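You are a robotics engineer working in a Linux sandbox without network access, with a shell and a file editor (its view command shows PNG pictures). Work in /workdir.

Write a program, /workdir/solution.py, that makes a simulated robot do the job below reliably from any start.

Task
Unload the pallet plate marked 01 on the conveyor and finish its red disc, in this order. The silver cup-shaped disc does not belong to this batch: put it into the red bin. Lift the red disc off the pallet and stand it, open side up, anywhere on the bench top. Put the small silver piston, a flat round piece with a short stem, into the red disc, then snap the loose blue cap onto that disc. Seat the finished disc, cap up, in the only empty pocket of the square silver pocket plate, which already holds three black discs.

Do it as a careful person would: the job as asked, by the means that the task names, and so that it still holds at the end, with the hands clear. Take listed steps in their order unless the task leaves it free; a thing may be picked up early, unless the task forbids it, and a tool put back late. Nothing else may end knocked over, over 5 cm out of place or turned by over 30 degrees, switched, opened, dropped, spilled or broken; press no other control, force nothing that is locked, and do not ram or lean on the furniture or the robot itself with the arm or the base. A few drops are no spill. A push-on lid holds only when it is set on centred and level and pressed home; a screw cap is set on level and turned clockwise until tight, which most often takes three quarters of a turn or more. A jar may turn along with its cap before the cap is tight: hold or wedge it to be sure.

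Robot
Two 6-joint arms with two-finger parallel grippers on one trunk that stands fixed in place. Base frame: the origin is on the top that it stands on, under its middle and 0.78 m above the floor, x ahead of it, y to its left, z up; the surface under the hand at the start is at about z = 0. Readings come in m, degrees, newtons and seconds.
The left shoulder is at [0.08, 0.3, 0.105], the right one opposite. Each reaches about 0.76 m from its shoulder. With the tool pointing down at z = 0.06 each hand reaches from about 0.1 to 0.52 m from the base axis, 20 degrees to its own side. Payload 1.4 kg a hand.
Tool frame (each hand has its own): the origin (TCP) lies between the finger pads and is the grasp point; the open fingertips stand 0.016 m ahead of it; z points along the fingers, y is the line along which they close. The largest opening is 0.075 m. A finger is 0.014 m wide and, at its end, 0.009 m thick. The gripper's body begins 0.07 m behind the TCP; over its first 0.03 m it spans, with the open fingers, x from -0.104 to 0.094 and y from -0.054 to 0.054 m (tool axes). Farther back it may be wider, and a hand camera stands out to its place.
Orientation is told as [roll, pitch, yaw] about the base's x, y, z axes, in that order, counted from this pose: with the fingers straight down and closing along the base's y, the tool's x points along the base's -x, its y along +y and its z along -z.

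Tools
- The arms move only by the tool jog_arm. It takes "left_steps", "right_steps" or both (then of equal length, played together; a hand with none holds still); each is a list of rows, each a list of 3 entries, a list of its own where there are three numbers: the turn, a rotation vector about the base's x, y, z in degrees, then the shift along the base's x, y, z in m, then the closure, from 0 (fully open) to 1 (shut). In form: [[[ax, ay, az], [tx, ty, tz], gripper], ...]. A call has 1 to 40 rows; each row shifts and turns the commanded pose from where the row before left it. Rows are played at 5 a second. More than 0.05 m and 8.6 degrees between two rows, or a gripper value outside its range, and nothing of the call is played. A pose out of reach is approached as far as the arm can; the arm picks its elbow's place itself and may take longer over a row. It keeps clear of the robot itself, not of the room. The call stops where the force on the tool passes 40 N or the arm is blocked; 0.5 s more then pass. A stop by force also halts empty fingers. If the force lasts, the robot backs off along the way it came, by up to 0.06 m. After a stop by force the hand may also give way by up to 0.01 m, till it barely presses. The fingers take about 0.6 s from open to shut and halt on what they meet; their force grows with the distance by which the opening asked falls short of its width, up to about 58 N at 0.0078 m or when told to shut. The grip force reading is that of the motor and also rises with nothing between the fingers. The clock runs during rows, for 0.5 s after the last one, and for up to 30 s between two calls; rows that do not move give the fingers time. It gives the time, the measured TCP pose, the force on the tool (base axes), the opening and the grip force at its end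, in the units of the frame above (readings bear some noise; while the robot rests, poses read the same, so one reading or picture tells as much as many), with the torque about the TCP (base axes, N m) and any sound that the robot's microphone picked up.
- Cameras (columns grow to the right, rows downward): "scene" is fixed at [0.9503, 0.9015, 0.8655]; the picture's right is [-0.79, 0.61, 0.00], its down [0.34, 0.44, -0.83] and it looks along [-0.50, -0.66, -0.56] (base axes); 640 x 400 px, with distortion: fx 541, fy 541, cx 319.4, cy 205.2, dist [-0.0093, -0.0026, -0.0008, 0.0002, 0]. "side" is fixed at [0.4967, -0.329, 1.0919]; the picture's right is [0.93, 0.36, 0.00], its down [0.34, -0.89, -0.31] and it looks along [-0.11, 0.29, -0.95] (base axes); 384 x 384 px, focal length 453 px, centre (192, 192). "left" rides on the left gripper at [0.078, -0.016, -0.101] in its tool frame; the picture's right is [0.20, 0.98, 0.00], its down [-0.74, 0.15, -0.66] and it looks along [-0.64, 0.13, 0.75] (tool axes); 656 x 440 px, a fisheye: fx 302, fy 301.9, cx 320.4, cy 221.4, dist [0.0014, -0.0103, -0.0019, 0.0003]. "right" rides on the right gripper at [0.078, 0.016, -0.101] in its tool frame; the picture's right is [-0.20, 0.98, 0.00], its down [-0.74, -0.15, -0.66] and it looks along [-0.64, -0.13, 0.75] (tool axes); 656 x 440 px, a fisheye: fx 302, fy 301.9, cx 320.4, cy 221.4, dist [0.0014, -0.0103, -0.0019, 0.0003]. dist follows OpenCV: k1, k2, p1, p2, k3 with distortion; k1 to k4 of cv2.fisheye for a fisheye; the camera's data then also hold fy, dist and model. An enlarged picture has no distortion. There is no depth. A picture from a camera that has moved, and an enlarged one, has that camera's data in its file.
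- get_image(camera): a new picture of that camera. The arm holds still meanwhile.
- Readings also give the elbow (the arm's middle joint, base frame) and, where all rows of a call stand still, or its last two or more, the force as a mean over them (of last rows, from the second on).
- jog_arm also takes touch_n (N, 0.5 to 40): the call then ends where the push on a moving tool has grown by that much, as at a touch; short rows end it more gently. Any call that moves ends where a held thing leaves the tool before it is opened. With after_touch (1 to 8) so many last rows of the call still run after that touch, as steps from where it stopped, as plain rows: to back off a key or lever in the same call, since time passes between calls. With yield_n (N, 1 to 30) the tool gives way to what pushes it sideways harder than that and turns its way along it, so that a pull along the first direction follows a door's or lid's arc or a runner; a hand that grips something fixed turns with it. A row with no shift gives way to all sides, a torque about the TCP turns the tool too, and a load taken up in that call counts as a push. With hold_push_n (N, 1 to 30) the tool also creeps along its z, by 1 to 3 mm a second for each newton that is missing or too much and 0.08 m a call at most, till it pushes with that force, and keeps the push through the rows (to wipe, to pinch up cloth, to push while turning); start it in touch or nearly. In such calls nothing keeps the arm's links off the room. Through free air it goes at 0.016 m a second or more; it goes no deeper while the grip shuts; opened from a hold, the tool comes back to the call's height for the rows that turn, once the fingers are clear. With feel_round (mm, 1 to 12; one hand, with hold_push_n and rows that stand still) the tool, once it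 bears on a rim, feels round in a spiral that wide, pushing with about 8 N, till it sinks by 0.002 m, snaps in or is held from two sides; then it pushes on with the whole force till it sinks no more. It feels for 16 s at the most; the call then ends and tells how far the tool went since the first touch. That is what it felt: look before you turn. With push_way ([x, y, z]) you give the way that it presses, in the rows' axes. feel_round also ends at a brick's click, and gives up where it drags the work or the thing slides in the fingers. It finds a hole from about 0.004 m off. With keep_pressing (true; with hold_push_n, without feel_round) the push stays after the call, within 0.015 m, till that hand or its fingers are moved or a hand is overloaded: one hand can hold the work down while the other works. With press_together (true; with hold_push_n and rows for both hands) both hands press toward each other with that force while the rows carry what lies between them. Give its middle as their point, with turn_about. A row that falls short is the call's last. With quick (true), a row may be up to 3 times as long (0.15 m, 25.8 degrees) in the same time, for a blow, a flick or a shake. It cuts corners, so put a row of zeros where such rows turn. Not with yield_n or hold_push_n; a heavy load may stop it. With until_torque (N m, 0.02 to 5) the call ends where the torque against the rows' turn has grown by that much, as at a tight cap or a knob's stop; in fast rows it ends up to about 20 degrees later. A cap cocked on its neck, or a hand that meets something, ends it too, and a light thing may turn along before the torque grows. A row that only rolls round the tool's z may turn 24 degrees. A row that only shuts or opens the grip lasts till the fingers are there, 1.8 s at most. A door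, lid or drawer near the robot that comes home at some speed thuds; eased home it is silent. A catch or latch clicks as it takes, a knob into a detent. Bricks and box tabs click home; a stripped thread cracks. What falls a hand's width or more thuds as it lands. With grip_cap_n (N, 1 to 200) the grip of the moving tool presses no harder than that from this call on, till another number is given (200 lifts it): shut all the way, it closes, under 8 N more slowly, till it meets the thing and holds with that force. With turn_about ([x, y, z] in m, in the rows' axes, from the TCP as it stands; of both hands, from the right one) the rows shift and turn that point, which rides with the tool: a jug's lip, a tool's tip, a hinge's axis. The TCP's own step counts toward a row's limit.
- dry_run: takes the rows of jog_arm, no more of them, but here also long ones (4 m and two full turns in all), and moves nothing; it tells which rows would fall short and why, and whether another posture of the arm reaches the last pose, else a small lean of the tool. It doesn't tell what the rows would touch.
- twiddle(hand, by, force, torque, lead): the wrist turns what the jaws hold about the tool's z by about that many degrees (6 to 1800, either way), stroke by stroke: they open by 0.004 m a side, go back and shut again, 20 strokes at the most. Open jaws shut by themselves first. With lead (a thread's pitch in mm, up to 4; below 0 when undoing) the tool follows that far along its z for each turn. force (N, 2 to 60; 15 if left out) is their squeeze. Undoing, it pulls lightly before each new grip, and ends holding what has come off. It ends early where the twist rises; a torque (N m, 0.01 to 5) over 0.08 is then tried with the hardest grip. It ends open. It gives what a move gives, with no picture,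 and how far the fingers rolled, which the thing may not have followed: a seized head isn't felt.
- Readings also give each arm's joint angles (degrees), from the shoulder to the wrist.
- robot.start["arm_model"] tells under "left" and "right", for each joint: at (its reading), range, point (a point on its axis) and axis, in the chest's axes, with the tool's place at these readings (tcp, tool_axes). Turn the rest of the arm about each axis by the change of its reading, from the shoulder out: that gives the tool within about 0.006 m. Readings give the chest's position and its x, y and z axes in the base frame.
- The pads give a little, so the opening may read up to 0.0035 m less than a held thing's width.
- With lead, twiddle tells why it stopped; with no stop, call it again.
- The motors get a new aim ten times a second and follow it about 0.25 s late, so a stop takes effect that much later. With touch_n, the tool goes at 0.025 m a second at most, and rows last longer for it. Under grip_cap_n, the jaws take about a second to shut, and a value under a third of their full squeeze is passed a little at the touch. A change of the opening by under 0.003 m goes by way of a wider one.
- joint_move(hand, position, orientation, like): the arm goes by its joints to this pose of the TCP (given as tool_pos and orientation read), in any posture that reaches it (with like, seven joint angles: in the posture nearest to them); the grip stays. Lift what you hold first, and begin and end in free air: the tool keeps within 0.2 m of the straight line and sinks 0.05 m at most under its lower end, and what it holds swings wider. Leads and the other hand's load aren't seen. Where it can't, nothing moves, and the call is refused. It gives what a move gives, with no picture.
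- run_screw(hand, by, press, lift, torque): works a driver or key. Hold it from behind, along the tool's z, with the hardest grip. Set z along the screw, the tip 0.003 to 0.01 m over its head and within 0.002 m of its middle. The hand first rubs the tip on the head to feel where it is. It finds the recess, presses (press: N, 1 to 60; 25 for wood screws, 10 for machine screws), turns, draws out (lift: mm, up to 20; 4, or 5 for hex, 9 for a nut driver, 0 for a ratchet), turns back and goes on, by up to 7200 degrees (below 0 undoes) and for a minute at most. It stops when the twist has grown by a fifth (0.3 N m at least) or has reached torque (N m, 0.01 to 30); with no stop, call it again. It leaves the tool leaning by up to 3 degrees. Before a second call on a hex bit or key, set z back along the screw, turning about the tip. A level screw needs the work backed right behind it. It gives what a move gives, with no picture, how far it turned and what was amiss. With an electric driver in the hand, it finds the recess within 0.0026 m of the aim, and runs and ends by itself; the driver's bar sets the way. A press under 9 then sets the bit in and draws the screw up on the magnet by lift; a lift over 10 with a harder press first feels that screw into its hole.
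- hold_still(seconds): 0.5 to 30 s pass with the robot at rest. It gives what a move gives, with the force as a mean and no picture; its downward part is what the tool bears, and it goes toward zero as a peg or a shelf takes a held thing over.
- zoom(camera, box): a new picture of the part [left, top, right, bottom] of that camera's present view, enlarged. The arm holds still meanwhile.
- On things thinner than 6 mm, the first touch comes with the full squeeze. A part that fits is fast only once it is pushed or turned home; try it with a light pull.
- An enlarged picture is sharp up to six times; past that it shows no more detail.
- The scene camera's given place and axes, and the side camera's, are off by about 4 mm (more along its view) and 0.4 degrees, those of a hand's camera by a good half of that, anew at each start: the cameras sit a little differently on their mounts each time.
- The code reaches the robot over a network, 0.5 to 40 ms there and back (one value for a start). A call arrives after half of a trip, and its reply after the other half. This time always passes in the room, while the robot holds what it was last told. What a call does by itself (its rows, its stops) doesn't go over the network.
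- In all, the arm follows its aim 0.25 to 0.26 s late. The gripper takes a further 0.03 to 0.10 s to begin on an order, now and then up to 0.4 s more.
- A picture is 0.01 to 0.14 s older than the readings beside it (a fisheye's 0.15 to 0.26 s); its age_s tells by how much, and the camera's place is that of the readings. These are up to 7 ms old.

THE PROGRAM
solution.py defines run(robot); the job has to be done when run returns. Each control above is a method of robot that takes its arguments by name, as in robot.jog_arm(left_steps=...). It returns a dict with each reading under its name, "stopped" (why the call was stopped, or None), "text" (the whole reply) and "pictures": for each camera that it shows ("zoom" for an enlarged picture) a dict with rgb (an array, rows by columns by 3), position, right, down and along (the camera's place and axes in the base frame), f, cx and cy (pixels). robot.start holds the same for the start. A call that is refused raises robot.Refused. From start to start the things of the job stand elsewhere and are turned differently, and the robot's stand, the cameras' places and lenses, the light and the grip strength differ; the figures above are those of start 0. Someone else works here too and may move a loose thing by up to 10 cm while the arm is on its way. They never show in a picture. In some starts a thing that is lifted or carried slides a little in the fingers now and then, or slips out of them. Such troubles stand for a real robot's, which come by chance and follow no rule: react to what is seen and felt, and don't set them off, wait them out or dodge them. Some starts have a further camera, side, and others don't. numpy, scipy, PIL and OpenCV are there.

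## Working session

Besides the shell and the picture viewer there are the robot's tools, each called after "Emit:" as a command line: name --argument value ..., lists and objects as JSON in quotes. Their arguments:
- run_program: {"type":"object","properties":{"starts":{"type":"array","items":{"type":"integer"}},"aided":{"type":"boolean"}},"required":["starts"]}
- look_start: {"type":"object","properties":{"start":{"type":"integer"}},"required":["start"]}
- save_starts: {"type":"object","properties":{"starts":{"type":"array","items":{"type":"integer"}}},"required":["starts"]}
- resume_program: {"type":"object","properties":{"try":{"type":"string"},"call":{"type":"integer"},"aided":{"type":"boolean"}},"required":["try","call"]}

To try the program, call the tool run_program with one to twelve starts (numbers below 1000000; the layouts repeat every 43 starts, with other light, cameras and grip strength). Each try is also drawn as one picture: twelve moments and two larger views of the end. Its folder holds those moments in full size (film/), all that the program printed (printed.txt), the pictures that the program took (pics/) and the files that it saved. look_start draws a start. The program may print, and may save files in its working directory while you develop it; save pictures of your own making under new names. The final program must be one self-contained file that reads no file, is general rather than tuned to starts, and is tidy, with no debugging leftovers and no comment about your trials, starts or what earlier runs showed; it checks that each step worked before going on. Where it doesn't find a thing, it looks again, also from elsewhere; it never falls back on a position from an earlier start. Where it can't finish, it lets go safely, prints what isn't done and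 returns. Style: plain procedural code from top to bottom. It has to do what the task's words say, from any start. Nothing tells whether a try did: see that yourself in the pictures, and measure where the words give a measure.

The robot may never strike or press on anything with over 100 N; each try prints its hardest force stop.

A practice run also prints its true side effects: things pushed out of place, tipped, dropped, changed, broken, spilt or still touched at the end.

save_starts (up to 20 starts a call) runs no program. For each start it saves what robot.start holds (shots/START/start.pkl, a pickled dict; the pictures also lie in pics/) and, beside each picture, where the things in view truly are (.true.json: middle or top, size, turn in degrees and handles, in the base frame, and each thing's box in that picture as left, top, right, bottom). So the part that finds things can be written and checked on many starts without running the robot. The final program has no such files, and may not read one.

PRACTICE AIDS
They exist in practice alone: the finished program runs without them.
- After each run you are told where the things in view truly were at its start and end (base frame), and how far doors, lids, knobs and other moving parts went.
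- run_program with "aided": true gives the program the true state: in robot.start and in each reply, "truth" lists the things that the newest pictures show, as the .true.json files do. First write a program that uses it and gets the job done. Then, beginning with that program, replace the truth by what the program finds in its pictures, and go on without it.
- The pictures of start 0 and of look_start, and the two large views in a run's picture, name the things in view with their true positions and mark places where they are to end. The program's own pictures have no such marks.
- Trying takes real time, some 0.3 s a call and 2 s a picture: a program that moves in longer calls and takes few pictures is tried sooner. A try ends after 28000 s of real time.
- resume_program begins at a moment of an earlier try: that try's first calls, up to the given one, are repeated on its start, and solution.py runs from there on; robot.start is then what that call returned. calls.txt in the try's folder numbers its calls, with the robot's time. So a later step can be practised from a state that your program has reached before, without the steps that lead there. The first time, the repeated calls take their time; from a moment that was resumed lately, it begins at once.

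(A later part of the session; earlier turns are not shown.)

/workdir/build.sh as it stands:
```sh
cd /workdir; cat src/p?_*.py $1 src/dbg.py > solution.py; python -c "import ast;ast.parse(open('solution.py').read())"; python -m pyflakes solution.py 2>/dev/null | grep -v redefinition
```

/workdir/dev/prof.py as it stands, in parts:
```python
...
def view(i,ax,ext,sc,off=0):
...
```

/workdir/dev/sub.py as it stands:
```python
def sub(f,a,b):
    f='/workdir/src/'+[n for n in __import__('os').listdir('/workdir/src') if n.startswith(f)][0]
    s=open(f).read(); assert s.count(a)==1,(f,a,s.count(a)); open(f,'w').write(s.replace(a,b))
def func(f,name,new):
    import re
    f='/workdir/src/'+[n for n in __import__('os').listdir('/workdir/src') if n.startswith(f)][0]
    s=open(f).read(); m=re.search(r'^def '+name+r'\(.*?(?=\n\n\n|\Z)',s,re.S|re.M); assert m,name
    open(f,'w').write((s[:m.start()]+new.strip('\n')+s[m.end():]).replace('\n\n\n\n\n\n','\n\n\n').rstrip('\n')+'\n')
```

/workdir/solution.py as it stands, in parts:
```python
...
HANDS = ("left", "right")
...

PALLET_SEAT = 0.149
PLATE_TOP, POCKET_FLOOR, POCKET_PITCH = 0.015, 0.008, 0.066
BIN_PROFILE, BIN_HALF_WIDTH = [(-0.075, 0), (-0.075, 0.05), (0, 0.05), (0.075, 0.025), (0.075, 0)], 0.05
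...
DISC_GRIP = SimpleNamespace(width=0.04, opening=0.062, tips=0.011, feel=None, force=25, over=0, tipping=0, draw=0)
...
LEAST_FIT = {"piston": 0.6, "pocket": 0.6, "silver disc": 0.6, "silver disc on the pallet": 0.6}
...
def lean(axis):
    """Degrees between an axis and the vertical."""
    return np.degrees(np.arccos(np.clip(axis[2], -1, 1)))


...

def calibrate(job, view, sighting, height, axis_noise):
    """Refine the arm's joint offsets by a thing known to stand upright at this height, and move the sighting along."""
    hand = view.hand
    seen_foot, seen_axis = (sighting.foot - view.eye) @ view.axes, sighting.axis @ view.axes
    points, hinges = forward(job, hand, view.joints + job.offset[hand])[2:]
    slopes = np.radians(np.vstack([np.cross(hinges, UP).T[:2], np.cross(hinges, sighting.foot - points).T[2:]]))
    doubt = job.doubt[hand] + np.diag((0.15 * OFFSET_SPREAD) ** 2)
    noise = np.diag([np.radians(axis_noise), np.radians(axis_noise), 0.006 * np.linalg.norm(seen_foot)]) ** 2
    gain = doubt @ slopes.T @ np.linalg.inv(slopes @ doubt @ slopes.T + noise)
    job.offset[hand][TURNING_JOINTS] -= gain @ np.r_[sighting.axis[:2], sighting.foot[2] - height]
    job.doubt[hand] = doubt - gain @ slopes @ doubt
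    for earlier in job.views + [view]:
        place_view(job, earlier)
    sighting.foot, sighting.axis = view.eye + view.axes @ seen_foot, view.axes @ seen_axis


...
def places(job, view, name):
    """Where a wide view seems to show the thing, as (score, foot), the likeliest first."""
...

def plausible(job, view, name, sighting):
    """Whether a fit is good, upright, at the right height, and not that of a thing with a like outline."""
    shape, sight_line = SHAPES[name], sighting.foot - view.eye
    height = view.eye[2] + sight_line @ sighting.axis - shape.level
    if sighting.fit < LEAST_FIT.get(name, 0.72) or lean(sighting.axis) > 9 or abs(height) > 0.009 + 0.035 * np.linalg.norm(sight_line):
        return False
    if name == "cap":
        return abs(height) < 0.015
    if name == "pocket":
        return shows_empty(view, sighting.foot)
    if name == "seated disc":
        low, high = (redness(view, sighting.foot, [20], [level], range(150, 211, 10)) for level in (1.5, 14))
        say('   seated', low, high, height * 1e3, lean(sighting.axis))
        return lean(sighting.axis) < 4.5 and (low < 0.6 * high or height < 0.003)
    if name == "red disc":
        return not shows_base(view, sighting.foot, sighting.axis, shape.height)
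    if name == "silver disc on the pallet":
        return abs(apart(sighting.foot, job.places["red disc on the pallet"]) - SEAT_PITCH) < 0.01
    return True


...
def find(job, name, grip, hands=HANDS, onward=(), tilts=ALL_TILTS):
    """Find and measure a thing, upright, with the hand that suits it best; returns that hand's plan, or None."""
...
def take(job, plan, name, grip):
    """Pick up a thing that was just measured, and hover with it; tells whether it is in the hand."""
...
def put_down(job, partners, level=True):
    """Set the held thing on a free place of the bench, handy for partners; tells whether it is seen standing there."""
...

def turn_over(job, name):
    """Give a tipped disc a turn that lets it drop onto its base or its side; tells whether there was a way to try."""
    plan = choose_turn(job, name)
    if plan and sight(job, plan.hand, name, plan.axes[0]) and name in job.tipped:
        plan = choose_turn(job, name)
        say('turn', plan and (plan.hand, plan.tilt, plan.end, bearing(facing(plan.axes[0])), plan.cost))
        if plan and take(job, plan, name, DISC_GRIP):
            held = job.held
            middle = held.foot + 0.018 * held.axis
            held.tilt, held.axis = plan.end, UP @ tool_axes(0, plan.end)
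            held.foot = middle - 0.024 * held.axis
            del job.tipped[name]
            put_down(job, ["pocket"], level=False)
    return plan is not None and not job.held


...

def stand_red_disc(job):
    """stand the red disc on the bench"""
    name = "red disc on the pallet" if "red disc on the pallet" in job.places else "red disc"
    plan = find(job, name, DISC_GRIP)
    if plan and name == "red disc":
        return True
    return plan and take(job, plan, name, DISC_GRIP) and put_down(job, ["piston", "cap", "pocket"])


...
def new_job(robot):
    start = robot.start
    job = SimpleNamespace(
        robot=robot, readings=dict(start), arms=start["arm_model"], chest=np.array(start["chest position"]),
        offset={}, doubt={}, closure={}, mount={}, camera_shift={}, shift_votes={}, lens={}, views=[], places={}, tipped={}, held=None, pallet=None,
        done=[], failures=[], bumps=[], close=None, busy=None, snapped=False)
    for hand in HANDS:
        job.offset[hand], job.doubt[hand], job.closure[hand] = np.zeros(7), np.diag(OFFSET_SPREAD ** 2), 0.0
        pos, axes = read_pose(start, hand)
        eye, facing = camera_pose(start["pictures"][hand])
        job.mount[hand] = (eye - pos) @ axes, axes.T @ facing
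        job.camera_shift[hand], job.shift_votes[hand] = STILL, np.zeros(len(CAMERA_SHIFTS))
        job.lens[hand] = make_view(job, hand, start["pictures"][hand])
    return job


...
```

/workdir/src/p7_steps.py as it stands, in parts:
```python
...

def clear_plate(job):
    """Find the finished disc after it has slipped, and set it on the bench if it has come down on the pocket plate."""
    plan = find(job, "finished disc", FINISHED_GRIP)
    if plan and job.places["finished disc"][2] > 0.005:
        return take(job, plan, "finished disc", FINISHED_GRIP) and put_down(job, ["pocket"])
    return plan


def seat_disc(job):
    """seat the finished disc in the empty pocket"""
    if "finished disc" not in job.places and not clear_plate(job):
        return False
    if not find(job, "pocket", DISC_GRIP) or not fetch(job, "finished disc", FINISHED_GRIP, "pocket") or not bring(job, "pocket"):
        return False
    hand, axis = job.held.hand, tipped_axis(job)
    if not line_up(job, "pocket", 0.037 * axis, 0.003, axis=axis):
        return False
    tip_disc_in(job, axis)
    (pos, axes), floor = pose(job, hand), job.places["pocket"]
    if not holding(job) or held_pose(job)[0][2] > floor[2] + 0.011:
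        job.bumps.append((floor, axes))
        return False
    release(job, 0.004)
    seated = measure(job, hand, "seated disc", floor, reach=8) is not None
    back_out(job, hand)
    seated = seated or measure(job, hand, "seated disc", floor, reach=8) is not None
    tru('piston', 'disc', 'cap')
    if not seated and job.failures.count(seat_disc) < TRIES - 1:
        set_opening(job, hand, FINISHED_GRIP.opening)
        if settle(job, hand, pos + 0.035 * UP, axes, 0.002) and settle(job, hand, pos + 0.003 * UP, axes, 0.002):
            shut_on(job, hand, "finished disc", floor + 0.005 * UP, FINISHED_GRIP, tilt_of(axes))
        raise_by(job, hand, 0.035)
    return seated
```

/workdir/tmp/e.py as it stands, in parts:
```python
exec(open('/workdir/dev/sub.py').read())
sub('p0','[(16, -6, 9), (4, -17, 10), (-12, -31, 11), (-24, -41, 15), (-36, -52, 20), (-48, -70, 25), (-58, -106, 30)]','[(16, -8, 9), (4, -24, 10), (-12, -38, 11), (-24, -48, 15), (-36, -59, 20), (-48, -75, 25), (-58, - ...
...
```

```bash
cd /workdir && python - <<'E'
import glob,re,numpy as np,collections
R=collections.defaultdict(list)
for d in sorted(glob.glob('runs/03[4-9]*_start*')):
    try: T=open(d+'/out.txt').read().split('\n')
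    except: continue
    cnt={'l':0,'r':0}
    for i,l in enumerate(T):
        m=re.match(r'(\d+) +fit (\w) ([a-z ]+?) ([\d.]+) \[(.*?)\] ax \[(.*?)\]',l)
        if not m or 'held' in l: continue
        ok=any('->' in x and x.split()[0]==m[1] for x in T[i+1:i+3])
        if not ok or m[3]=='pocket': continue
        lvl=149 if 'pallet' in m[3] else 8 if 'seated' in m[3] else 0
        z=float(m[5].split(',')[2])-lvl; ax=np.hypot(*map(float,m[6].split(',')))
        cnt[m[2]]+=1
        R[(m[3],min(cnt[m[2]],3))].append((z,ax,float(m[4]),d[5:],m[1]))
for k in sorted(R):
    v=R[k]; z=np.array([x[0] for x in v]); a=np.array([x[1] for x in v])
    print(k,len(v),'z',np.percentile(z,[0,1,50,99,100]).round(1),'lean',np.percentile(a,[50,99,100]).round(1))
for k in R:
    if k[0] in('red disc','finished disc','silver disc'):
        for x in R[k]:
            if x[0]>7 or x[1]>4.5: print(k,x)
E
```

```text
('cap', 1) 15 z [-2.3 -2.3  4.  32.1 35.4] lean [2.  6.7 6.8]
('cap', 2) 12 z [-1.4 -1.3  1.4  4.1  4.3] lean [1.1 1.7 1.7]
('cap', 3) 69 z [-7.  -5.1 -0.6  4.6  6. ] lean [0.9 3.3 4.6]
('covered disc', 3) 86 z [-0.6 -0.6  0.3  1.9  2.2] lean [0.4 0.8 0.9]
('finished disc', 3) 102 z [-1.3 -1.1 -0.2  6.5 18.5] lean [0.5 1.4 2.3]
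('piston', 1) 14 z [-6.6 -6.6 -2.8 33.8 34.2] lean [2.7 3.8 3.8]
('piston', 2) 18 z [-1.8 -1.8  2.6  5.   5. ] lean [1.7 2.4 2.4]
('piston', 3) 192 z [-5.8 -4.5  0.2  5.7  9.9] lean [1.4 5.7 8.7]
('red disc', 3) 180 z [-4.1 -3.3  0.6  4.5  6.3] lean [0.6 2.1 8.9]
('red disc on the pallet', 1) 44 z [-25.  -24.5  -7.6  23.7  29.8] lean [3.1 5.1 5.4]
('red disc on the pallet', 2) 27 z [-10.3  -9.7  -1.7  12.3  13.8] lean [1.  3.4 3.5]
('red disc on the pallet', 3) 93 z [-8.3 -4.3  0.4  4.8  5.4] lean [0.5 2.5 3.3]
('seated disc', 3) 27 z [-10.2  -8.    0.6   4.7   5.2] lean [0.5 1.2 1.3]
('silver disc', 3) 3 z [-5.  -4.9 -1.8  0.3  0.3] lean [1.  2.4 2.5]
('silver disc on the pallet', 2) 15 z [-0.7 -0.6  0.8  2.4  2.4] lean [0.7 1.2 1.2]
('silver disc on the pallet', 3) 81 z [-3.2 -3.   0.6  3.7  5.4] lean [0.5 2.8 2.8]
('red disc', 3) (2.0, np.float64(8.919641248391104), 0.758, '034_start16', '208')
('finished disc', 3) (18.5, np.float64(1.0), 0.99, '039_start64', '231')
```

```bash
cd /workdir && python - <<'E'
exec(open('/workdir/dev/sub.py').read())
sub('p5','''    else:
        calibrate(job, view''','''    elif not propped(job, view, name, sighting):
        calibrate(job, view''')
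sub('p5','''def plausible(job''','''def propped(job, view, name, sighting):
    """Whether a disc has come down on something low, as only a hand that has seen the bench's level can tell."""
    return (name in ("silver disc", "red disc", "finished disc") and job.calibrations[view.hand] > 1
            and sighting.fit > 0.78 and lean(sighting.axis) < 20 and OFF_BENCH < sighting.foot[2] < 0.03)


def plausible(job''')
sub('p5','''    if sighting.fit < LEAST_FIT.get(name, 0.72) or lean(sighting.axis) > 9 or abs(height) > 0.009 + 0.035 * np.linalg.norm(sight_line):
        return False
''','''    standing = lean(sighting.axis) < 9 and abs(height) < 0.009 + 0.035 * np.linalg.norm(sight_line)
    if sighting.fit < LEAST_FIT.get(name, 0.72) or not (standing or propped(job, view, name, sighting)):
        return False
''')
sub('p2','''    job.doubt[hand] = doubt - gain @ slopes @ doubt
''','''    job.doubt[hand] = doubt - gain @ slopes @ doubt
    job.calibrations[hand] += 1
''')
sub('p0','PALLET_SEAT = 0.149\n','PALLET_SEAT, OFF_BENCH = 0.149, 0.009\n')
sub('p9','offset={}, doubt={}, closure={}, mount={}, camera_shift={}, shift_votes={}, lens={}, views=[], places={}, tipped={}, held=None, pallet=None,\n        done=[]','offset={}, doubt={}, calibrations=dict.fromkeys(HANDS, 0), closure={}, mount={}, camera_shift={}, shift_votes={}, lens={},\n        views=[], places={}, tipped={}, held=None, pallet=None, done=[]')
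func('p7','clear_plate','')
func('p7','stand_red_disc','''
def stand_red_disc(job):
    """stand the red disc on the bench"""
    name = "red disc on the pallet" if "red disc on the pallet" in job.places else "red disc"
    return onto_bench(job, name, ["piston", "cap", "pocket"])
''')
sub('p7','not clear_plate(job)','not onto_bench(job, "finished disc", ["pocket"])')
sub('p6','''def turn_over(''','''def onto_bench(job, name, partners):
    """Find a disc and, unless it stands on the bench already, set it there; tells whether it does in the end."""
    plan = find(job, name, DISC_GRIP)
    if plan and job.places[name][2] < OFF_BENCH:
        return True
    return plan and take(job, plan, name, DISC_GRIP) and put_down(job, partners)


def turn_over(''')
E
sh build.sh; grep -n -B3 -A3 "^def seat_disc" solution.py | head -12; cat dev/sum.py
```

```text
1579-    say('in pocket', held_pose(job)[0] - job.places["pocket"], beyond * 1e3)
1580-
1581-
1582:def seat_disc(job):
1583-    """seat the finished disc in the empty pocket"""
1584-    if "finished disc" not in job.places and not onto_bench(job, "finished disc", ["pocket"]):
1585-        return False
import sys,glob,re
for run in sorted(glob.glob('/workdir/runs/'+sys.argv[1]+'*')):
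    try: T=open(run+'/out.txt').read().split('\n')
    except Exception: print(run,'no log'); continue
    ev=[]
    for l in T:
        n=l.split(' ')[0]
        if '=====' in l: ev.append(n+':'+l.split()[-1].split('_')[0].upper())
        elif 'LOST' in l: ev.append(n+':LOST-'+l.split()[2])
        elif 'BUMP' in l: ev.append(n+':BUMP-'+l.split()[2])
        elif 'thud' in l: ev.append(n+':thud')
        elif 'gripped' in l and float(l.split('[')[0].split()[-1])<.003: ev.append(n+':missed')
        elif 'piston_in sunk' in l: ev.append(l.split()[1][:3]+'%.0f'%float(l.split()[-1]))
        elif 'cap sunk' in l: ev.append('cap%.1f'%float(l.split()[-2])+l.split()[-1][0])
        elif ' pressed ' in l: ev.append('press'+l.split()[-1][0])
        elif 'centre cap' in l: ev.append('centre')
        elif 'in pocket' in l: ev.append('pk'+l.split('pocket ')[1].replace(' ',''))
        elif ' turn ' in l and '#' not in l: ev.append(n+':turn')
        elif 'set down' in l: ev.append('down')
        elif 'BLOCKED' in l: ev.append('blk')
        elif '#' in l and 'stopped' in l and 'changed by as much' not in l and 'left the tool' not in l: ev.append(n+':STOP('+l.split('): ')[-1][:30]+')')
        elif '#' in l and 'out of reach' in l: ev.append(n+':reach')
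        elif ' plan ' in l and '#' not in l:
            c=float(l.split(']')[-1].split()[0])
            if c>.8: ev.append(n+':risk%.1f'%c)
        elif ' real ' in l: ev.append('| %s calls %.0fs'%(n,float(l.split()[2])))
    print(run.split('/')[-1],' '.join(ev))
```

Emit:
run_program --starts '[89,46,3,132,50,51,52,53]' --aided true

```text
start 89: the program ran to its end; ended at 373 s after 267 calls; force stops 0; side effects: none; picture: runs/041_start89/film.png
truly, at the start (base frame, m): disc middle [0.564, -0.165, 0.161], turned 0.0 degrees; rejects bin middle [0.567, -0.34, 0.025], turned 0.0 degrees; disc middle [0.564, -0.039, 0.161], turned 0.0 degrees; work bench top [0.225, 0.25, 0.0], turned 0.0 degrees; piston middle [0.414, 0.201, 0.008], turned 81.0 degrees; silver plate second pocket top [0.544, -0.027, 0.008], turned 0.0 degrees; conveyor start button middle [0.432, 0.288, 0.06], slid to -0.0 (shut 0.0, open 0.004); belt speed dial middle [0.441, 0.335, 0.064], turned to 0.0 degrees (shut -45.0, open 45.0); conveyor stop button middle [0.432, 0.249, 0.06], slid to -0.0 (shut 0.0, open 0.004); emergency stop middle [0.49, 0.249, 0.081], slid to 0.0 (shut 0.0, open 0.008); destination switch middle [0.443, 0.403, 0.064], turned to -45.0 degrees (shut -45.0, open 45.0); cap middle [0.447, -0.22, 0.004], turned 0.0 degrees; disc tray middle [0.265, 0.4, 0.008], turned 0.0 degrees; pallet gate middle [0.471, 0.5, 0.135], slid to 0.0 (shut 0.0, open 0.024); disc middle [0.544, -0.093, 0.019], turned 0.0 degrees; pallet plate middle [0.595, -0.102, 0.13], turned 0.0 degrees
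truly, at the end (base frame, m): disc middle [0.564, -0.34, 0.016], turned -23.0 degrees; rejects bin middle [0.567, -0.34, 0.025], turned 0.0 degrees; disc middle [0.541, -0.027, 0.021], turned 74.0 degrees; work bench top [0.225, 0.25, 0.0], turned 0.0 degrees; piston middle [0.541, -0.026, 0.021], turned 101.0 degrees; silver plate second pocket top [0.543, -0.027, 0.008], turned 0.0 degrees; disc tray middle [0.265, 0.4, 0.008], turned 0.0 degrees; destination switch middle [0.443, 0.403, 0.064], turned to -45.0 degrees (shut -45.0, open 45.0); pallet gate middle [0.471, 0.5, 0.135], slid to 0.0 (shut 0.0, open 0.024); measure button middle [0.336, 0.61, 0.027], slid to -0.0 (shut 0.0, open 0.004); belt speed dial middle [0.441, 0.335, 0.064], turned to 0.0 degrees (shut -45.0, open 45.0); conveyor start button middle [0.432, 0.288, 0.06], slid to -0.0 (shut 0.0, open 0.004); main switch middle [0.496, 0.403, 0.064], turned to 90.0 degrees (shut 0.0, open 90.0); conveyor stop button middle [0.432, 0.249, 0.06], slid to -0.0 (shut 0.0, open 0.004); emergency stop middle [0.49, 0.249, 0.081], slid to 0.0 (shut 0.0, open 0.008); parts scale middle [0.588, -0.5, 0.009], turned 0.0 degrees
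truly, parts that move: conveyor start button slides from 0 (shut) to 4 (open) mm: -0 at the start, -0 to -0 on the way, -0 at the end; belt speed dial turns from -45 (shut) to 45 (open) degrees: 0 at the start, 0 to 0 on the way, 0 at the end; conveyor stop button slides from 0 (shut) to 4 (open) mm: -0 at the start, -0 to -0 on the way, -0 at the end; emergency stop slides from 0 (shut) to 8 (open) mm: 0 at the start, 0 to 0 on the way, 0 at the end; destination switch turns from -45 (shut) to 45 (open) degrees: -45 at the start, -45 to -45 on the way, -45 at the end; pallet gate slides from 0 (shut) to 24 (open) mm: 0 at the start, 0 to 0 on the way, 0 at the end; main switch turns from 0 (shut) to 90 (open) degrees: 90 at the start, 90 to 90 on the way, 90 at the end; measure button slides from 0 (shut) to 4 (open) mm: -0 at the start, -0 to -0 on the way, -0 at the end

start 46: the program ran to its end; ended at 369 s after 259 calls; force stops 0; side effects: none; picture: runs/041_start46/film.png
truly, at the start (base frame, m): disc middle [0.564, -0.165, 0.161], turned 0.0 degrees; rejects bin middle [0.567, -0.34, 0.025], turned 0.0 degrees; disc middle [0.564, -0.039, 0.161], turned 0.0 degrees; work bench top [0.225, 0.25, 0.0], turned 0.0 degrees; piston middle [0.414, 0.201, 0.008], turned 81.0 degrees; silver plate second pocket top [0.544, -0.027, 0.008], turned 0.0 degrees; conveyor start button middle [0.432, 0.288, 0.06], slid to -0.0 (shut 0.0, open 0.004); belt speed dial middle [0.441, 0.335, 0.064], turned to 0.0 degrees (shut -45.0, open 45.0); conveyor stop button middle [0.432, 0.249, 0.06], slid to -0.0 (shut 0.0, open 0.004); emergency stop middle [0.49, 0.249, 0.081], slid to 0.0 (shut 0.0, open 0.008); destination switch middle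 [0.443, 0.403, 0.064], turned to -45.0 degrees (shut -45.0, open 45.0); cap middle [0.447, -0.22, 0.004], turned 0.0 degrees; main switch middle [0.496, 0.403, 0.064], turned to 90.0 degrees (shut 0.0, open 90.0); disc tray middle [0.265, 0.4, 0.008], turned 0.0 degrees; pallet gate middle [0.471, 0.5, 0.135], slid to 0.0 (shut 0.0, open 0.024); disc middle [0.544, -0.093, 0.019], turned 0.0 degrees
truly, at the end (base frame, m): disc middle [0.569, -0.351, 0.016], turned -23.0 degrees; rejects bin middle [0.567, -0.342, 0.025], turned 0.0 degrees; disc middle [0.543, -0.027, 0.021], turned 68.0 degrees; work bench top [0.225, 0.25, 0.0], turned 0.0 degrees; piston middle [0.542, -0.027, 0.021], turned 98.0 degrees; silver plate second pocket top [0.544, -0.027, 0.008], turned 0.0 degrees; disc tray middle [0.265, 0.4, 0.008], turned 0.0 degrees; destination switch middle [0.443, 0.403, 0.064], turned to -45.0 degrees (shut -45.0, open 45.0); measure button middle [0.336, 0.61, 0.027], slid to -0.0 (shut 0.0, open 0.004); belt speed dial middle [0.441, 0.335, 0.064], turned to 0.0 degrees (shut -45.0, open 45.0); conveyor start button middle [0.432, 0.288, 0.06], slid to -0.0 (shut 0.0, open 0.004); main switch middle [0.496, 0.403, 0.064], turned to 90.0 degrees (shut 0.0, open 90.0); conveyor stop button middle [0.432, 0.249, 0.06], slid to -0.0 (shut 0.0, open 0.004); emergency stop middle [0.49, 0.249, 0.081], slid to 0.0 (shut 0.0, open 0.008); parts scale middle [0.588, -0.5, 0.009], turned 0.0 degrees
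truly, parts that move: conveyor start button slides from 0 (shut) to 4 (open) mm: -0 at the start, -0 to -0 on the way, -0 at the end; belt speed dial turns from -45 (shut) to 45 (open) degrees: 0 at the start, 0 to 0 on the way, 0 at the end; conveyor stop button slides from 0 (shut) to 4 (open) mm: -0 at the start, -0 to -0 on the way, -0 at the end; emergency stop slides from 0 (shut) to 8 (open) mm: 0 at the start, 0 to 0 on the way, 0 at the end; destination switch turns from -45 (shut) to 45 (open) degrees: -45 at the start, -45 to -45 on the way, -45 at the end; main switch turns from 0 (shut) to 90 (open) degrees: 90 at the start, 90 to 90 on the way, 90 at the end; pallet gate slides from 0 (shut) to 24 (open) mm: 0 at the start, 0 to 0 on the way, 0 at the end; measure button slides from 0 (shut) to 4 (open) mm: -0 at the start, -0 to -0 on the way, -0 at the end

start 3: the program ran to its end; ended at 859 s after 557 calls; force stops 1, the hardest at 49 N; side effects: none; picture: runs/041_start3/film.png
truly, at the start (base frame, m): disc middle [0.564, -0.165, 0.161], turned 0.0 degrees; rejects bin middle [0.567, -0.34, 0.025], turned 0.0 degrees; disc middle [0.564, -0.039, 0.161], turned 0.0 degrees; work bench top [0.225, 0.25, 0.0], turned 0.0 degrees; piston middle [0.414, 0.201, 0.008], turned 81.0 degrees; silver plate second pocket top [0.544, -0.027, 0.008], turned 0.0 degrees; conveyor start button middle [0.432, 0.288, 0.06], slid to -0.0 (shut 0.0, open 0.004); belt speed dial middle [0.441, 0.335, 0.064], turned to 0.0 degrees (shut -45.0, open 45.0); conveyor stop button middle [0.432, 0.249, 0.06], slid to -0.0 (shut 0.0, open 0.004); emergency stop middle [0.49, 0.249, 0.081], slid to 0.0 (shut 0.0, open 0.008); destination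 switch middle [0.443, 0.403, 0.064], turned to -45.0 degrees (shut -45.0, open 45.0); cap middle [0.447, -0.22, 0.004], turned 0.0 degrees; main switch middle [0.496, 0.403, 0.064], turned to 90.0 degrees (shut 0.0, open 90.0); disc tray middle [0.265, 0.4, 0.008], turned 0.0 degrees; pallet gate middle [0.471, 0.5, 0.135], slid to 0.0 (shut 0.0, open 0.024); disc middle [0.544, -0.093, 0.019], turned 0.0 degrees
truly, at the end (base frame, m): disc middle [0.567, -0.342, 0.016], turned -38.0 degrees; rejects bin middle [0.567, -0.34, 0.025], turned 0.0 degrees; disc middle [0.543, -0.026, 0.021], turned 45.0 degrees; work bench top [0.225, 0.25, 0.0], turned 0.0 degrees; piston middle [0.543, -0.026, 0.021], turned 44.0 degrees; silver plate second pocket top [0.544, -0.027, 0.008], turned 0.0 degrees; disc tray middle [0.265, 0.4, 0.008], turned 0.0 degrees; destination switch middle [0.443, 0.403, 0.064], turned to -45.0 degrees (shut -45.0, open 45.0); pallet gate middle [0.471, 0.5, 0.135], slid to 0.0 (shut 0.0, open 0.024); measure button middle [0.336, 0.61, 0.027], slid to -0.0 (shut 0.0, open 0.004); belt speed dial middle [0.441, 0.335, 0.064], turned to 0.0 degrees (shut -45.0, open 45.0); conveyor start button middle [0.432, 0.288, 0.06], slid to -0.0 (shut 0.0, open 0.004); main switch middle [0.496, 0.403, 0.064], turned to 90.0 degrees (shut 0.0, open 90.0); conveyor stop button middle [0.432, 0.249, 0.06], slid to -0.0 (shut 0.0, open 0.004); emergency stop middle [0.49, 0.249, 0.081], slid to 0.0 (shut 0.0, open 0.008); press ram middle [0.4, 0.8, 0.195], slid to 0.0 (shut 0.0, open 0.066)
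truly, parts that move: conveyor start button slides from 0 (shut) to 4 (open) mm: -0 at the start, -0 to -0 on the way, -0 at the end; belt speed dial turns from -45 (shut) to 45 (open) degrees: 0 at the start, 0 to 0 on the way, 0 at the end; conveyor stop button slides from 0 (shut) to 4 (open) mm: -0 at the start, -0 to -0 on the way, -0 at the end; emergency stop slides from 0 (shut) to 8 (open) mm: 0 at the start, 0 to 0 on the way, 0 at the end; destination switch turns from -45 (shut) to 45 (open) degrees: -45 at the start, -45 to -45 on the way, -45 at the end; main switch turns from 0 (shut) to 90 (open) degrees: 90 at the start, 90 to 90 on the way, 90 at the end; pallet gate slides from 0 (shut) to 24 (open) mm: 0 at the start, 0 to 0 on the way, 0 at the end; measure button slides from 0 (shut) to 4 (open) mm: -0 at the start, -0 to -0 on the way, -0 at the end

start 132: the program ran to its end; ended at 485 s after 287 calls; force stops 0; side effects: none; picture: runs/041_start132/film.png
truly, at the start (base frame, m): disc middle [0.564, -0.165, 0.161], turned 0.0 degrees; rejects bin middle [0.567, -0.34, 0.025], turned 0.0 degrees; disc middle [0.564, -0.039, 0.161], turned 0.0 degrees; work bench top [0.225, 0.25, 0.0], turned 0.0 degrees; piston middle [0.414, 0.201, 0.008], turned 81.0 degrees; silver plate second pocket top [0.544, -0.027, 0.008], turned 0.0 degrees; conveyor start button middle [0.432, 0.288, 0.06], slid to -0.0 (shut 0.0, open 0.004); belt speed dial middle [0.441, 0.335, 0.064], turned to 0.0 degrees (shut -45.0, open 45.0); conveyor stop button middle [0.432, 0.249, 0.06], slid to -0.0 (shut 0.0, open 0.004); emergency stop middle [0.49, 0.249, 0.081], slid to 0.0 (shut 0.0, open 0.008); destination switch middle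 [0.443, 0.403, 0.064], turned to -45.0 degrees (shut -45.0, open 45.0); cap middle [0.447, -0.22, 0.004], turned 0.0 degrees; main switch middle [0.496, 0.403, 0.064], turned to 90.0 degrees (shut 0.0, open 90.0); disc tray middle [0.265, 0.4, 0.008], turned 0.0 degrees; pallet gate middle [0.471, 0.5, 0.135], slid to 0.0 (shut 0.0, open 0.024); disc middle [0.544, -0.093, 0.019], turned 0.0 degrees
truly, at the end (base frame, m): disc middle [0.558, -0.353, 0.016], turned -54.0 degrees; rejects bin middle [0.564, -0.347, 0.025], turned -1.0 degrees; disc middle [0.288, -0.001, 0.013], turned 27.0 degrees; work bench top [0.225, 0.25, 0.0], turned 0.0 degrees; piston middle [0.414, 0.202, 0.008], turned 81.0 degrees; silver plate second pocket top [0.544, -0.027, 0.008], turned 0.0 degrees; disc tray middle [0.265, 0.4, 0.008], turned 0.0 degrees; destination switch middle [0.443, 0.403, 0.064], turned to -45.0 degrees (shut -45.0, open 45.0); pallet gate middle [0.471, 0.5, 0.135], slid to 0.0 (shut 0.0, open 0.024); measure button middle [0.336, 0.61, 0.027], slid to -0.0 (shut 0.0, open 0.004); belt speed dial middle [0.441, 0.335, 0.064], turned to 0.0 degrees (shut -45.0, open 45.0); conveyor start button middle [0.432, 0.288, 0.06], slid to -0.0 (shut 0.0, open 0.004); main switch middle [0.496, 0.403, 0.064], turned to 90.0 degrees (shut 0.0, open 90.0); conveyor stop button middle [0.432, 0.249, 0.06], slid to -0.0 (shut 0.0, open 0.004); emergency stop middle [0.49, 0.249, 0.081], slid to 0.0 (shut 0.0, open 0.008); cap middle [0.447, -0.22, 0.004], turned 0.0 degrees
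truly, parts that move: conveyor start button slides from 0 (shut) to 4 (open) mm: -0 at the start, -0 to -0 on the way, -0 at the end; belt speed dial turns from -45 (shut) to 45 (open) degrees: 0 at the start, 0 to 0 on the way, 0 at the end; conveyor stop button slides from 0 (shut) to 4 (open) mm: -0 at the start, -0 to -0 on the way, -0 at the end; emergency stop slides from 0 (shut) to 8 (open) mm: 0 at the start, 0 to 0 on the way, 0 at the end; destination switch turns from -45 (shut) to 45 (open) degrees: -45 at the start, -45 to -45 on the way, -45 at the end; main switch turns from 0 (shut) to 90 (open) degrees: 90 at the start, 90 to 90 on the way, 90 at the end; pallet gate slides from 0 (shut) to 24 (open) mm: 0 at the start, 0 to 0 on the way, 0 at the end; measure button slides from 0 (shut) to 4 (open) mm: -0 at the start, -0 to -0 on the way, -0 at the end
Not done: put the piston into the red disc
Not done: snap the loose cap onto the red disc
Not done: seat the finished disc in the empty pocket

start 50: the program ran to its end; ended at 336 s after 230 calls; force stops 0; side effects: none; picture: runs/041_start50/film.png
truly, at the start (base frame, m): disc middle [0.564, -0.065, 0.161], turned 0.0 degrees; rejects bin middle [0.546, -0.24, 0.025], turned 0.0 degrees; disc middle [0.564, 0.061, 0.161], turned 0.0 degrees; work bench top [0.225, 0.35, 0.0], turned 0.0 degrees; piston middle [0.396, 0.22, 0.008], turned -156.0 degrees; silver plate second pocket top [0.523, 0.073, 0.008], turned 0.0 degrees; conveyor stop button middle [0.432, 0.349, 0.06], slid to -0.0 (shut 0.0, open 0.004); emergency stop middle [0.49, 0.349, 0.081], slid to 0.0 (shut 0.0, open 0.008); conveyor start button middle [0.432, 0.388, 0.06], slid to -0.0 (shut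 0.0, open 0.004); belt speed dial middle [0.441, 0.435, 0.064], turned to 0.0 degrees (shut -45.0, open 45.0); cap middle [0.426, -0.12, 0.004], turned 0.0 degrees; destination switch middle [0.443, 0.503, 0.064], turned to -45.0 degrees (shut -45.0, open 45.0); main switch middle [0.496, 0.503, 0.064], turned to 90.0 degrees (shut 0.0, open 90.0); parts scale middle [0.588, -0.4, 0.009], turned 0.0 degrees; disc tray middle [0.265, 0.5, 0.008], turned 0.0 degrees; pallet gate middle [0.471, 0.6, 0.135], slid to 0.0 (shut 0.0, open 0.024)
truly, at the end (base frame, m): disc middle [0.545, -0.237, 0.016], turned -61.0 degrees; rejects bin middle [0.546, -0.24, 0.025], turned 0.0 degrees; disc middle [0.52, 0.075, 0.021], turned 68.0 degrees; work bench top [0.225, 0.35, 0.0], turned 0.0 degrees; piston middle [0.52, 0.074, 0.021], turned -142.0 degrees; silver plate second pocket top [0.522, 0.074, 0.008], turned 0.0 degrees; disc tray middle [0.265, 0.5, 0.008], turned 0.0 degrees; belt speed dial middle [0.441, 0.435, 0.064], turned to 0.0 degrees (shut -45.0, open 45.0); conveyor start button middle [0.432, 0.388, 0.06], slid to -0.0 (shut 0.0, open 0.004); destination switch middle [0.443, 0.503, 0.064], turned to -45.0 degrees (shut -45.0, open 45.0); conveyor stop button middle [0.432, 0.349, 0.06], slid to -0.0 (shut 0.0, open 0.004); pallet gate middle [0.471, 0.6, 0.135], slid to 0.0 (shut 0.0, open 0.024); emergency stop middle [0.49, 0.349, 0.081], slid to 0.0 (shut 0.0, open 0.008); main switch middle [0.496, 0.503, 0.064], turned to 90.0 degrees (shut 0.0, open 90.0); measure button middle [0.336, 0.71, 0.027], slid to -0.0 (shut 0.0, open 0.004); parts scale middle [0.588, -0.4, 0.009], turned 0.0 degrees
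truly, parts that move: conveyor stop button slides from 0 (shut) to 4 (open) mm: -0 at the start, -0 to -0 on the way, -0 at the end; emergency stop slides from 0 (shut) to 8 (open) mm: 0 at the start, 0 to 0 on the way, 0 at the end; conveyor start button slides from 0 (shut) to 4 (open) mm: -0 at the start, -0 to -0 on the way, -0 at the end; belt speed dial turns from -45 (shut) to 45 (open) degrees: 0 at the start, 0 to 0 on the way, 0 at the end; destination switch turns from -45 (shut) to 45 (open) degrees: -45 at the start, -45 to -45 on the way, -45 at the end; main switch turns from 0 (shut) to 90 (open) degrees: 90 at the start, 90 to 90 on the way, 90 at the end; pallet gate slides from 0 (shut) to 24 (open) mm: 0 at the start, 0 to 0 on the way, 0 at the end; parts scale tare button slides from 0 (shut) to 2 (open) mm: -0 at the start, -0 to -0 on the way, -0 at the end

start 51: the program ran to its end; ended at 320 s after 217 calls; force stops 0; side effects: none; picture: runs/041_start51/film.png
truly, at the start (base frame, m): disc middle [0.564, -0.065, 0.161], turned 0.0 degrees; rejects bin middle [0.412, -0.277, 0.025], turned -70.0 degrees; disc middle [0.564, 0.061, 0.161], turned 0.0 degrees; work bench top [0.225, 0.35, 0.0], turned 0.0 degrees; piston middle [0.42, 0.16, 0.008], turned -77.0 degrees; silver plate second pocket top [0.347, 0.022, 0.008], turned 0.0 degrees; conveyor stop button middle [0.432, 0.349, 0.06], slid to -0.0 (shut 0.0, open 0.004); emergency stop middle [0.49, 0.349, 0.081], slid to 0.0 (shut 0.0, open 0.008); conveyor start button middle [0.432, 0.388, 0.06], slid to -0.0 (shut 0.0, open 0.004); belt speed dial middle [0.441, 0.435, 0.064], turned to 0.0 degrees (shut -45.0, open 45.0); destination switch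 middle [0.443, 0.503, 0.064], turned to -45.0 degrees (shut -45.0, open 45.0); cap middle [0.25, -0.171, 0.004], turned 0.0 degrees; main switch middle [0.496, 0.503, 0.064], turned to 90.0 degrees (shut 0.0, open 90.0); parts scale middle [0.588, -0.4, 0.009], turned 0.0 degrees; disc tray middle [0.265, 0.5, 0.008], turned 0.0 degrees; disc middle [0.413, -0.044, 0.019], turned 0.0 degrees
truly, at the end (base frame, m): disc middle [0.395, -0.276, 0.016], turned -53.0 degrees; rejects bin middle [0.412, -0.277, 0.025], turned -70.0 degrees; disc middle [0.346, 0.021, 0.021], turned 18.0 degrees; work bench top [0.225, 0.35, 0.0], turned 0.0 degrees; piston middle [0.346, 0.022, 0.021], turned -103.0 degrees; silver plate second pocket top [0.347, 0.022, 0.008], turned 0.0 degrees; disc tray middle [0.265, 0.5, 0.008], turned 0.0 degrees; belt speed dial middle [0.441, 0.435, 0.064], turned to 0.0 degrees (shut -45.0, open 45.0); conveyor start button middle [0.432, 0.388, 0.06], slid to -0.0 (shut 0.0, open 0.004); destination switch middle [0.443, 0.503, 0.064], turned to -45.0 degrees (shut -45.0, open 45.0); conveyor stop button middle [0.432, 0.349, 0.06], slid to -0.0 (shut 0.0, open 0.004); pallet gate middle [0.471, 0.6, 0.135], slid to 0.0 (shut 0.0, open 0.024); emergency stop middle [0.49, 0.349, 0.081], slid to 0.0 (shut 0.0, open 0.008); main switch middle [0.496, 0.503, 0.064], turned to 90.0 degrees (shut 0.0, open 90.0); measure button middle [0.336, 0.71, 0.027], slid to -0.0 (shut 0.0, open 0.004); parts scale middle [0.588, -0.4, 0.009], turned 0.0 degrees
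truly, parts that move: conveyor stop button slides from 0 (shut) to 4 (open) mm: -0 at the start, -0 to -0 on the way, -0 at the end; emergency stop slides from 0 (shut) to 8 (open) mm: 0 at the start, 0 to 0 on the way, 0 at the end; conveyor start button slides from 0 (shut) to 4 (open) mm: -0 at the start, -0 to -0 on the way, -0 at the end; belt speed dial turns from -45 (shut) to 45 (open) degrees: 0 at the start, 0 to 0 on the way, 0 at the end; destination switch turns from -45 (shut) to 45 (open) degrees: -45 at the start, -45 to -45 on the way, -45 at the end; main switch turns from 0 (shut) to 90 (open) degrees: 90 at the start, 90 to 90 on the way, 90 at the end; pallet gate slides from 0 (shut) to 24 (open) mm: 0 at the start, 0 to 0 on the way, 0 at the end; measure button slides from 0 (shut) to 4 (open) mm: -0 at the start, -0 to -0 on the way, -0 at the end

start 52: the program ran to its end; ended at 304 s after 230 calls; force stops 0; side effects: none; picture: runs/041_start52/film.png
truly, at the start (base frame, m): disc middle [0.564, 0.035, 0.161], turned 0.0 degrees; rejects bin middle [0.216, -0.159, 0.025], turned -134.0 degrees; disc middle [0.564, 0.161, 0.161], turned 0.0 degrees; work bench top [0.225, 0.45, 0.0], turned 0.0 degrees; piston middle [0.256, 0.392, 0.008], turned -75.0 degrees; silver plate second pocket top [0.286, 0.173, 0.008], turned 0.0 degrees; cap middle [0.352, 0.173, 0.031], turned 0.0 degrees; conveyor stop button middle [0.432, 0.449, 0.06], slid to -0.0 (shut 0.0, open 0.004); disc middle [0.352, 0.173, 0.019], turned 0.0 degrees; emergency stop middle [0.49, 0.449, 0.081], slid to 0.0 (shut 0.0, open 0.008); conveyor start button middle [0.432, 0.488, 0.06], slid to -0.0 (shut 0.0, open 0.004); pocket plate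 middle [0.319, 0.14, 0.008], turned 0.0 degrees; parts scale middle [0.588, -0.3, 0.009], turned 0.0 degrees; disc middle [0.352, 0.107, 0.019], turned 0.0 degrees; disc middle [0.286, 0.107, 0.019], turned 0.0 degrees; belt speed dial middle [0.441, 0.535, 0.064], turned to 0.0 degrees (shut -45.0, open 45.0)
truly, at the end (base frame, m): disc middle [0.215, -0.152, 0.016], turned -47.0 degrees; rejects bin middle [0.216, -0.159, 0.025], turned -134.0 degrees; disc middle [0.286, 0.174, 0.021], turned -11.0 degrees; work bench top [0.225, 0.45, 0.0], turned 0.0 degrees; piston middle [0.285, 0.175, 0.021], turned -161.0 degrees; silver plate second pocket top [0.286, 0.173, 0.008], turned 0.0 degrees; disc tray middle [0.265, 0.6, 0.008], turned 0.0 degrees; conveyor stop button middle [0.432, 0.449, 0.06], slid to -0.0 (shut 0.0, open 0.004); conveyor start button middle [0.432, 0.488, 0.06], slid to -0.0 (shut 0.0, open 0.004); belt speed dial middle [0.441, 0.535, 0.064], turned to 0.0 degrees (shut -45.0, open 45.0); emergency stop middle [0.49, 0.449, 0.081], slid to 0.0 (shut 0.0, open 0.008); cap middle [0.286, 0.174, 0.033], turned 37.0 degrees; cap middle [0.352, 0.173, 0.031], turned 0.0 degrees; disc middle [0.352, 0.173, 0.019], turned 0.0 degrees; pocket plate middle [0.319, 0.14, 0.008], turned 0.0 degrees; disc middle [0.286, 0.107, 0.019], turned 0.0 degrees
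truly, parts that move: conveyor stop button slides from 0 (shut) to 4 (open) mm: -0 at the start, -0 to -0 on the way, -0 at the end; emergency stop slides from 0 (shut) to 8 (open) mm: 0 at the start, 0 to 0 on the way, 0 at the end; conveyor start button slides from 0 (shut) to 4 (open) mm: -0 at the start, -0 to -0 on the way, -0 at the end; belt speed dial turns from -45 (shut) to 45 (open) degrees: 0 at the start, 0 to 0 on the way, 0 at the end; parts scale tare button slides from 0 (shut) to 2 (open) mm: -0 at the start, -0 to -0 on the way, -0 at the end; destination switch turns from -45 (shut) to 45 (open) degrees: -45 at the start, -45 to -45 on the way, -45 at the end; main switch turns from 0 (shut) to 90 (open) degrees: 90 at the start, 90 to 90 on the way, 90 at the end; pallet gate slides from 0 (shut) to 24 (open) mm: 0 at the start, 0 to 0 on the way, 0 at the end

start 53: the program ran to its end; ended at 309 s after 203 calls; force stops 0; side effects: none; picture: runs/041_start53/film.png
truly, at the start (base frame, m): disc middle [0.564, -0.015, 0.161], turned 0.0 degrees; rejects bin middle [0.302, -0.265, 0.025], turned 123.0 degrees; disc middle [0.564, 0.111, 0.161], turned 0.0 degrees; work bench top [0.225, 0.4, 0.0], turned 0.0 degrees; piston middle [0.339, 0.34, 0.008], turned -172.0 degrees; silver plate second pocket top [0.347, 0.158, 0.008], turned 0.0 degrees; conveyor stop button middle [0.432, 0.399, 0.06], slid to -0.0 (shut 0.0, open 0.004); emergency stop middle [0.49, 0.399, 0.081], slid to 0.0 (shut 0.0, open 0.008); conveyor start button middle [0.432, 0.438, 0.06], slid to -0.0 (shut 0.0, open 0.004); cap middle [0.413, 0.158, 0.031], turned 0.0 degrees; disc middle [0.413, 0.158, 0.019], turned 0.0 degrees;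 belt speed dial middle [0.441, 0.485, 0.064], turned to 0.0 degrees (shut -45.0, open 45.0); pocket plate middle [0.38, 0.125, 0.008], turned 0.0 degrees; parts scale middle [0.588, -0.35, 0.009], turned 0.0 degrees; disc middle [0.413, 0.092, 0.019], turned 0.0 degrees; disc middle [0.347, 0.092, 0.019], turned 0.0 degrees
truly, at the end (base frame, m): disc middle [0.29, -0.269, 0.016], turned -23.0 degrees; rejects bin middle [0.302, -0.265, 0.025], turned 123.0 degrees; disc middle [0.347, 0.158, 0.021], turned -20.0 degrees; work bench top [0.225, 0.4, 0.0], turned 0.0 degrees; piston middle [0.347, 0.158, 0.021], turned 69.0 degrees; silver plate second pocket top [0.347, 0.158, 0.008], turned 0.0 degrees; disc tray middle [0.265, 0.55, 0.008], turned 0.0 degrees; conveyor start button middle [0.432, 0.438, 0.06], slid to -0.0 (shut 0.0, open 0.004); conveyor stop button middle [0.432, 0.399, 0.06], slid to -0.0 (shut 0.0, open 0.004); belt speed dial middle [0.441, 0.485, 0.064], turned to 0.0 degrees (shut -45.0, open 45.0); destination switch middle [0.443, 0.553, 0.064], turned to -45.0 degrees (shut -45.0, open 45.0); emergency stop middle [0.49, 0.399, 0.081], slid to 0.0 (shut 0.0, open 0.008); main switch middle [0.496, 0.553, 0.064], turned to 90.0 degrees (shut 0.0, open 90.0); pallet gate middle [0.471, 0.65, 0.135], slid to 0.0 (shut 0.0, open 0.024); cap middle [0.347, 0.158, 0.033], turned 35.0 degrees; cap middle [0.413, 0.158, 0.031], turned 0.0 degrees
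truly, parts that move: conveyor stop button slides from 0 (shut) to 4 (open) mm: -0 at the start, -0 to -0 on the way, -0 at the end; emergency stop slides from 0 (shut) to 8 (open) mm: 0 at the start, 0 to 0 on the way, 0 at the end; conveyor start button slides from 0 (shut) to 4 (open) mm: -0 at the start, -0 to -0 on the way, -0 at the end; belt speed dial turns from -45 (shut) to 45 (open) degrees: 0 at the start, 0 to 0 on the way, 0 at the end; destination switch turns from -45 (shut) to 45 (open) degrees: -45 at the start, -45 to -45 on the way, -45 at the end; main switch turns from 0 (shut) to 90 (open) degrees: 90 at the start, 90 to 90 on the way, 90 at the end; pallet gate slides from 0 (shut) to 24 (open) mm: 0 at the start, 0 to 0 on the way, 0 at the end; measure button slides from 0 (shut) to 4 (open) mm: -0 at the start, -0 to -0 on the way, -0 at the end
```

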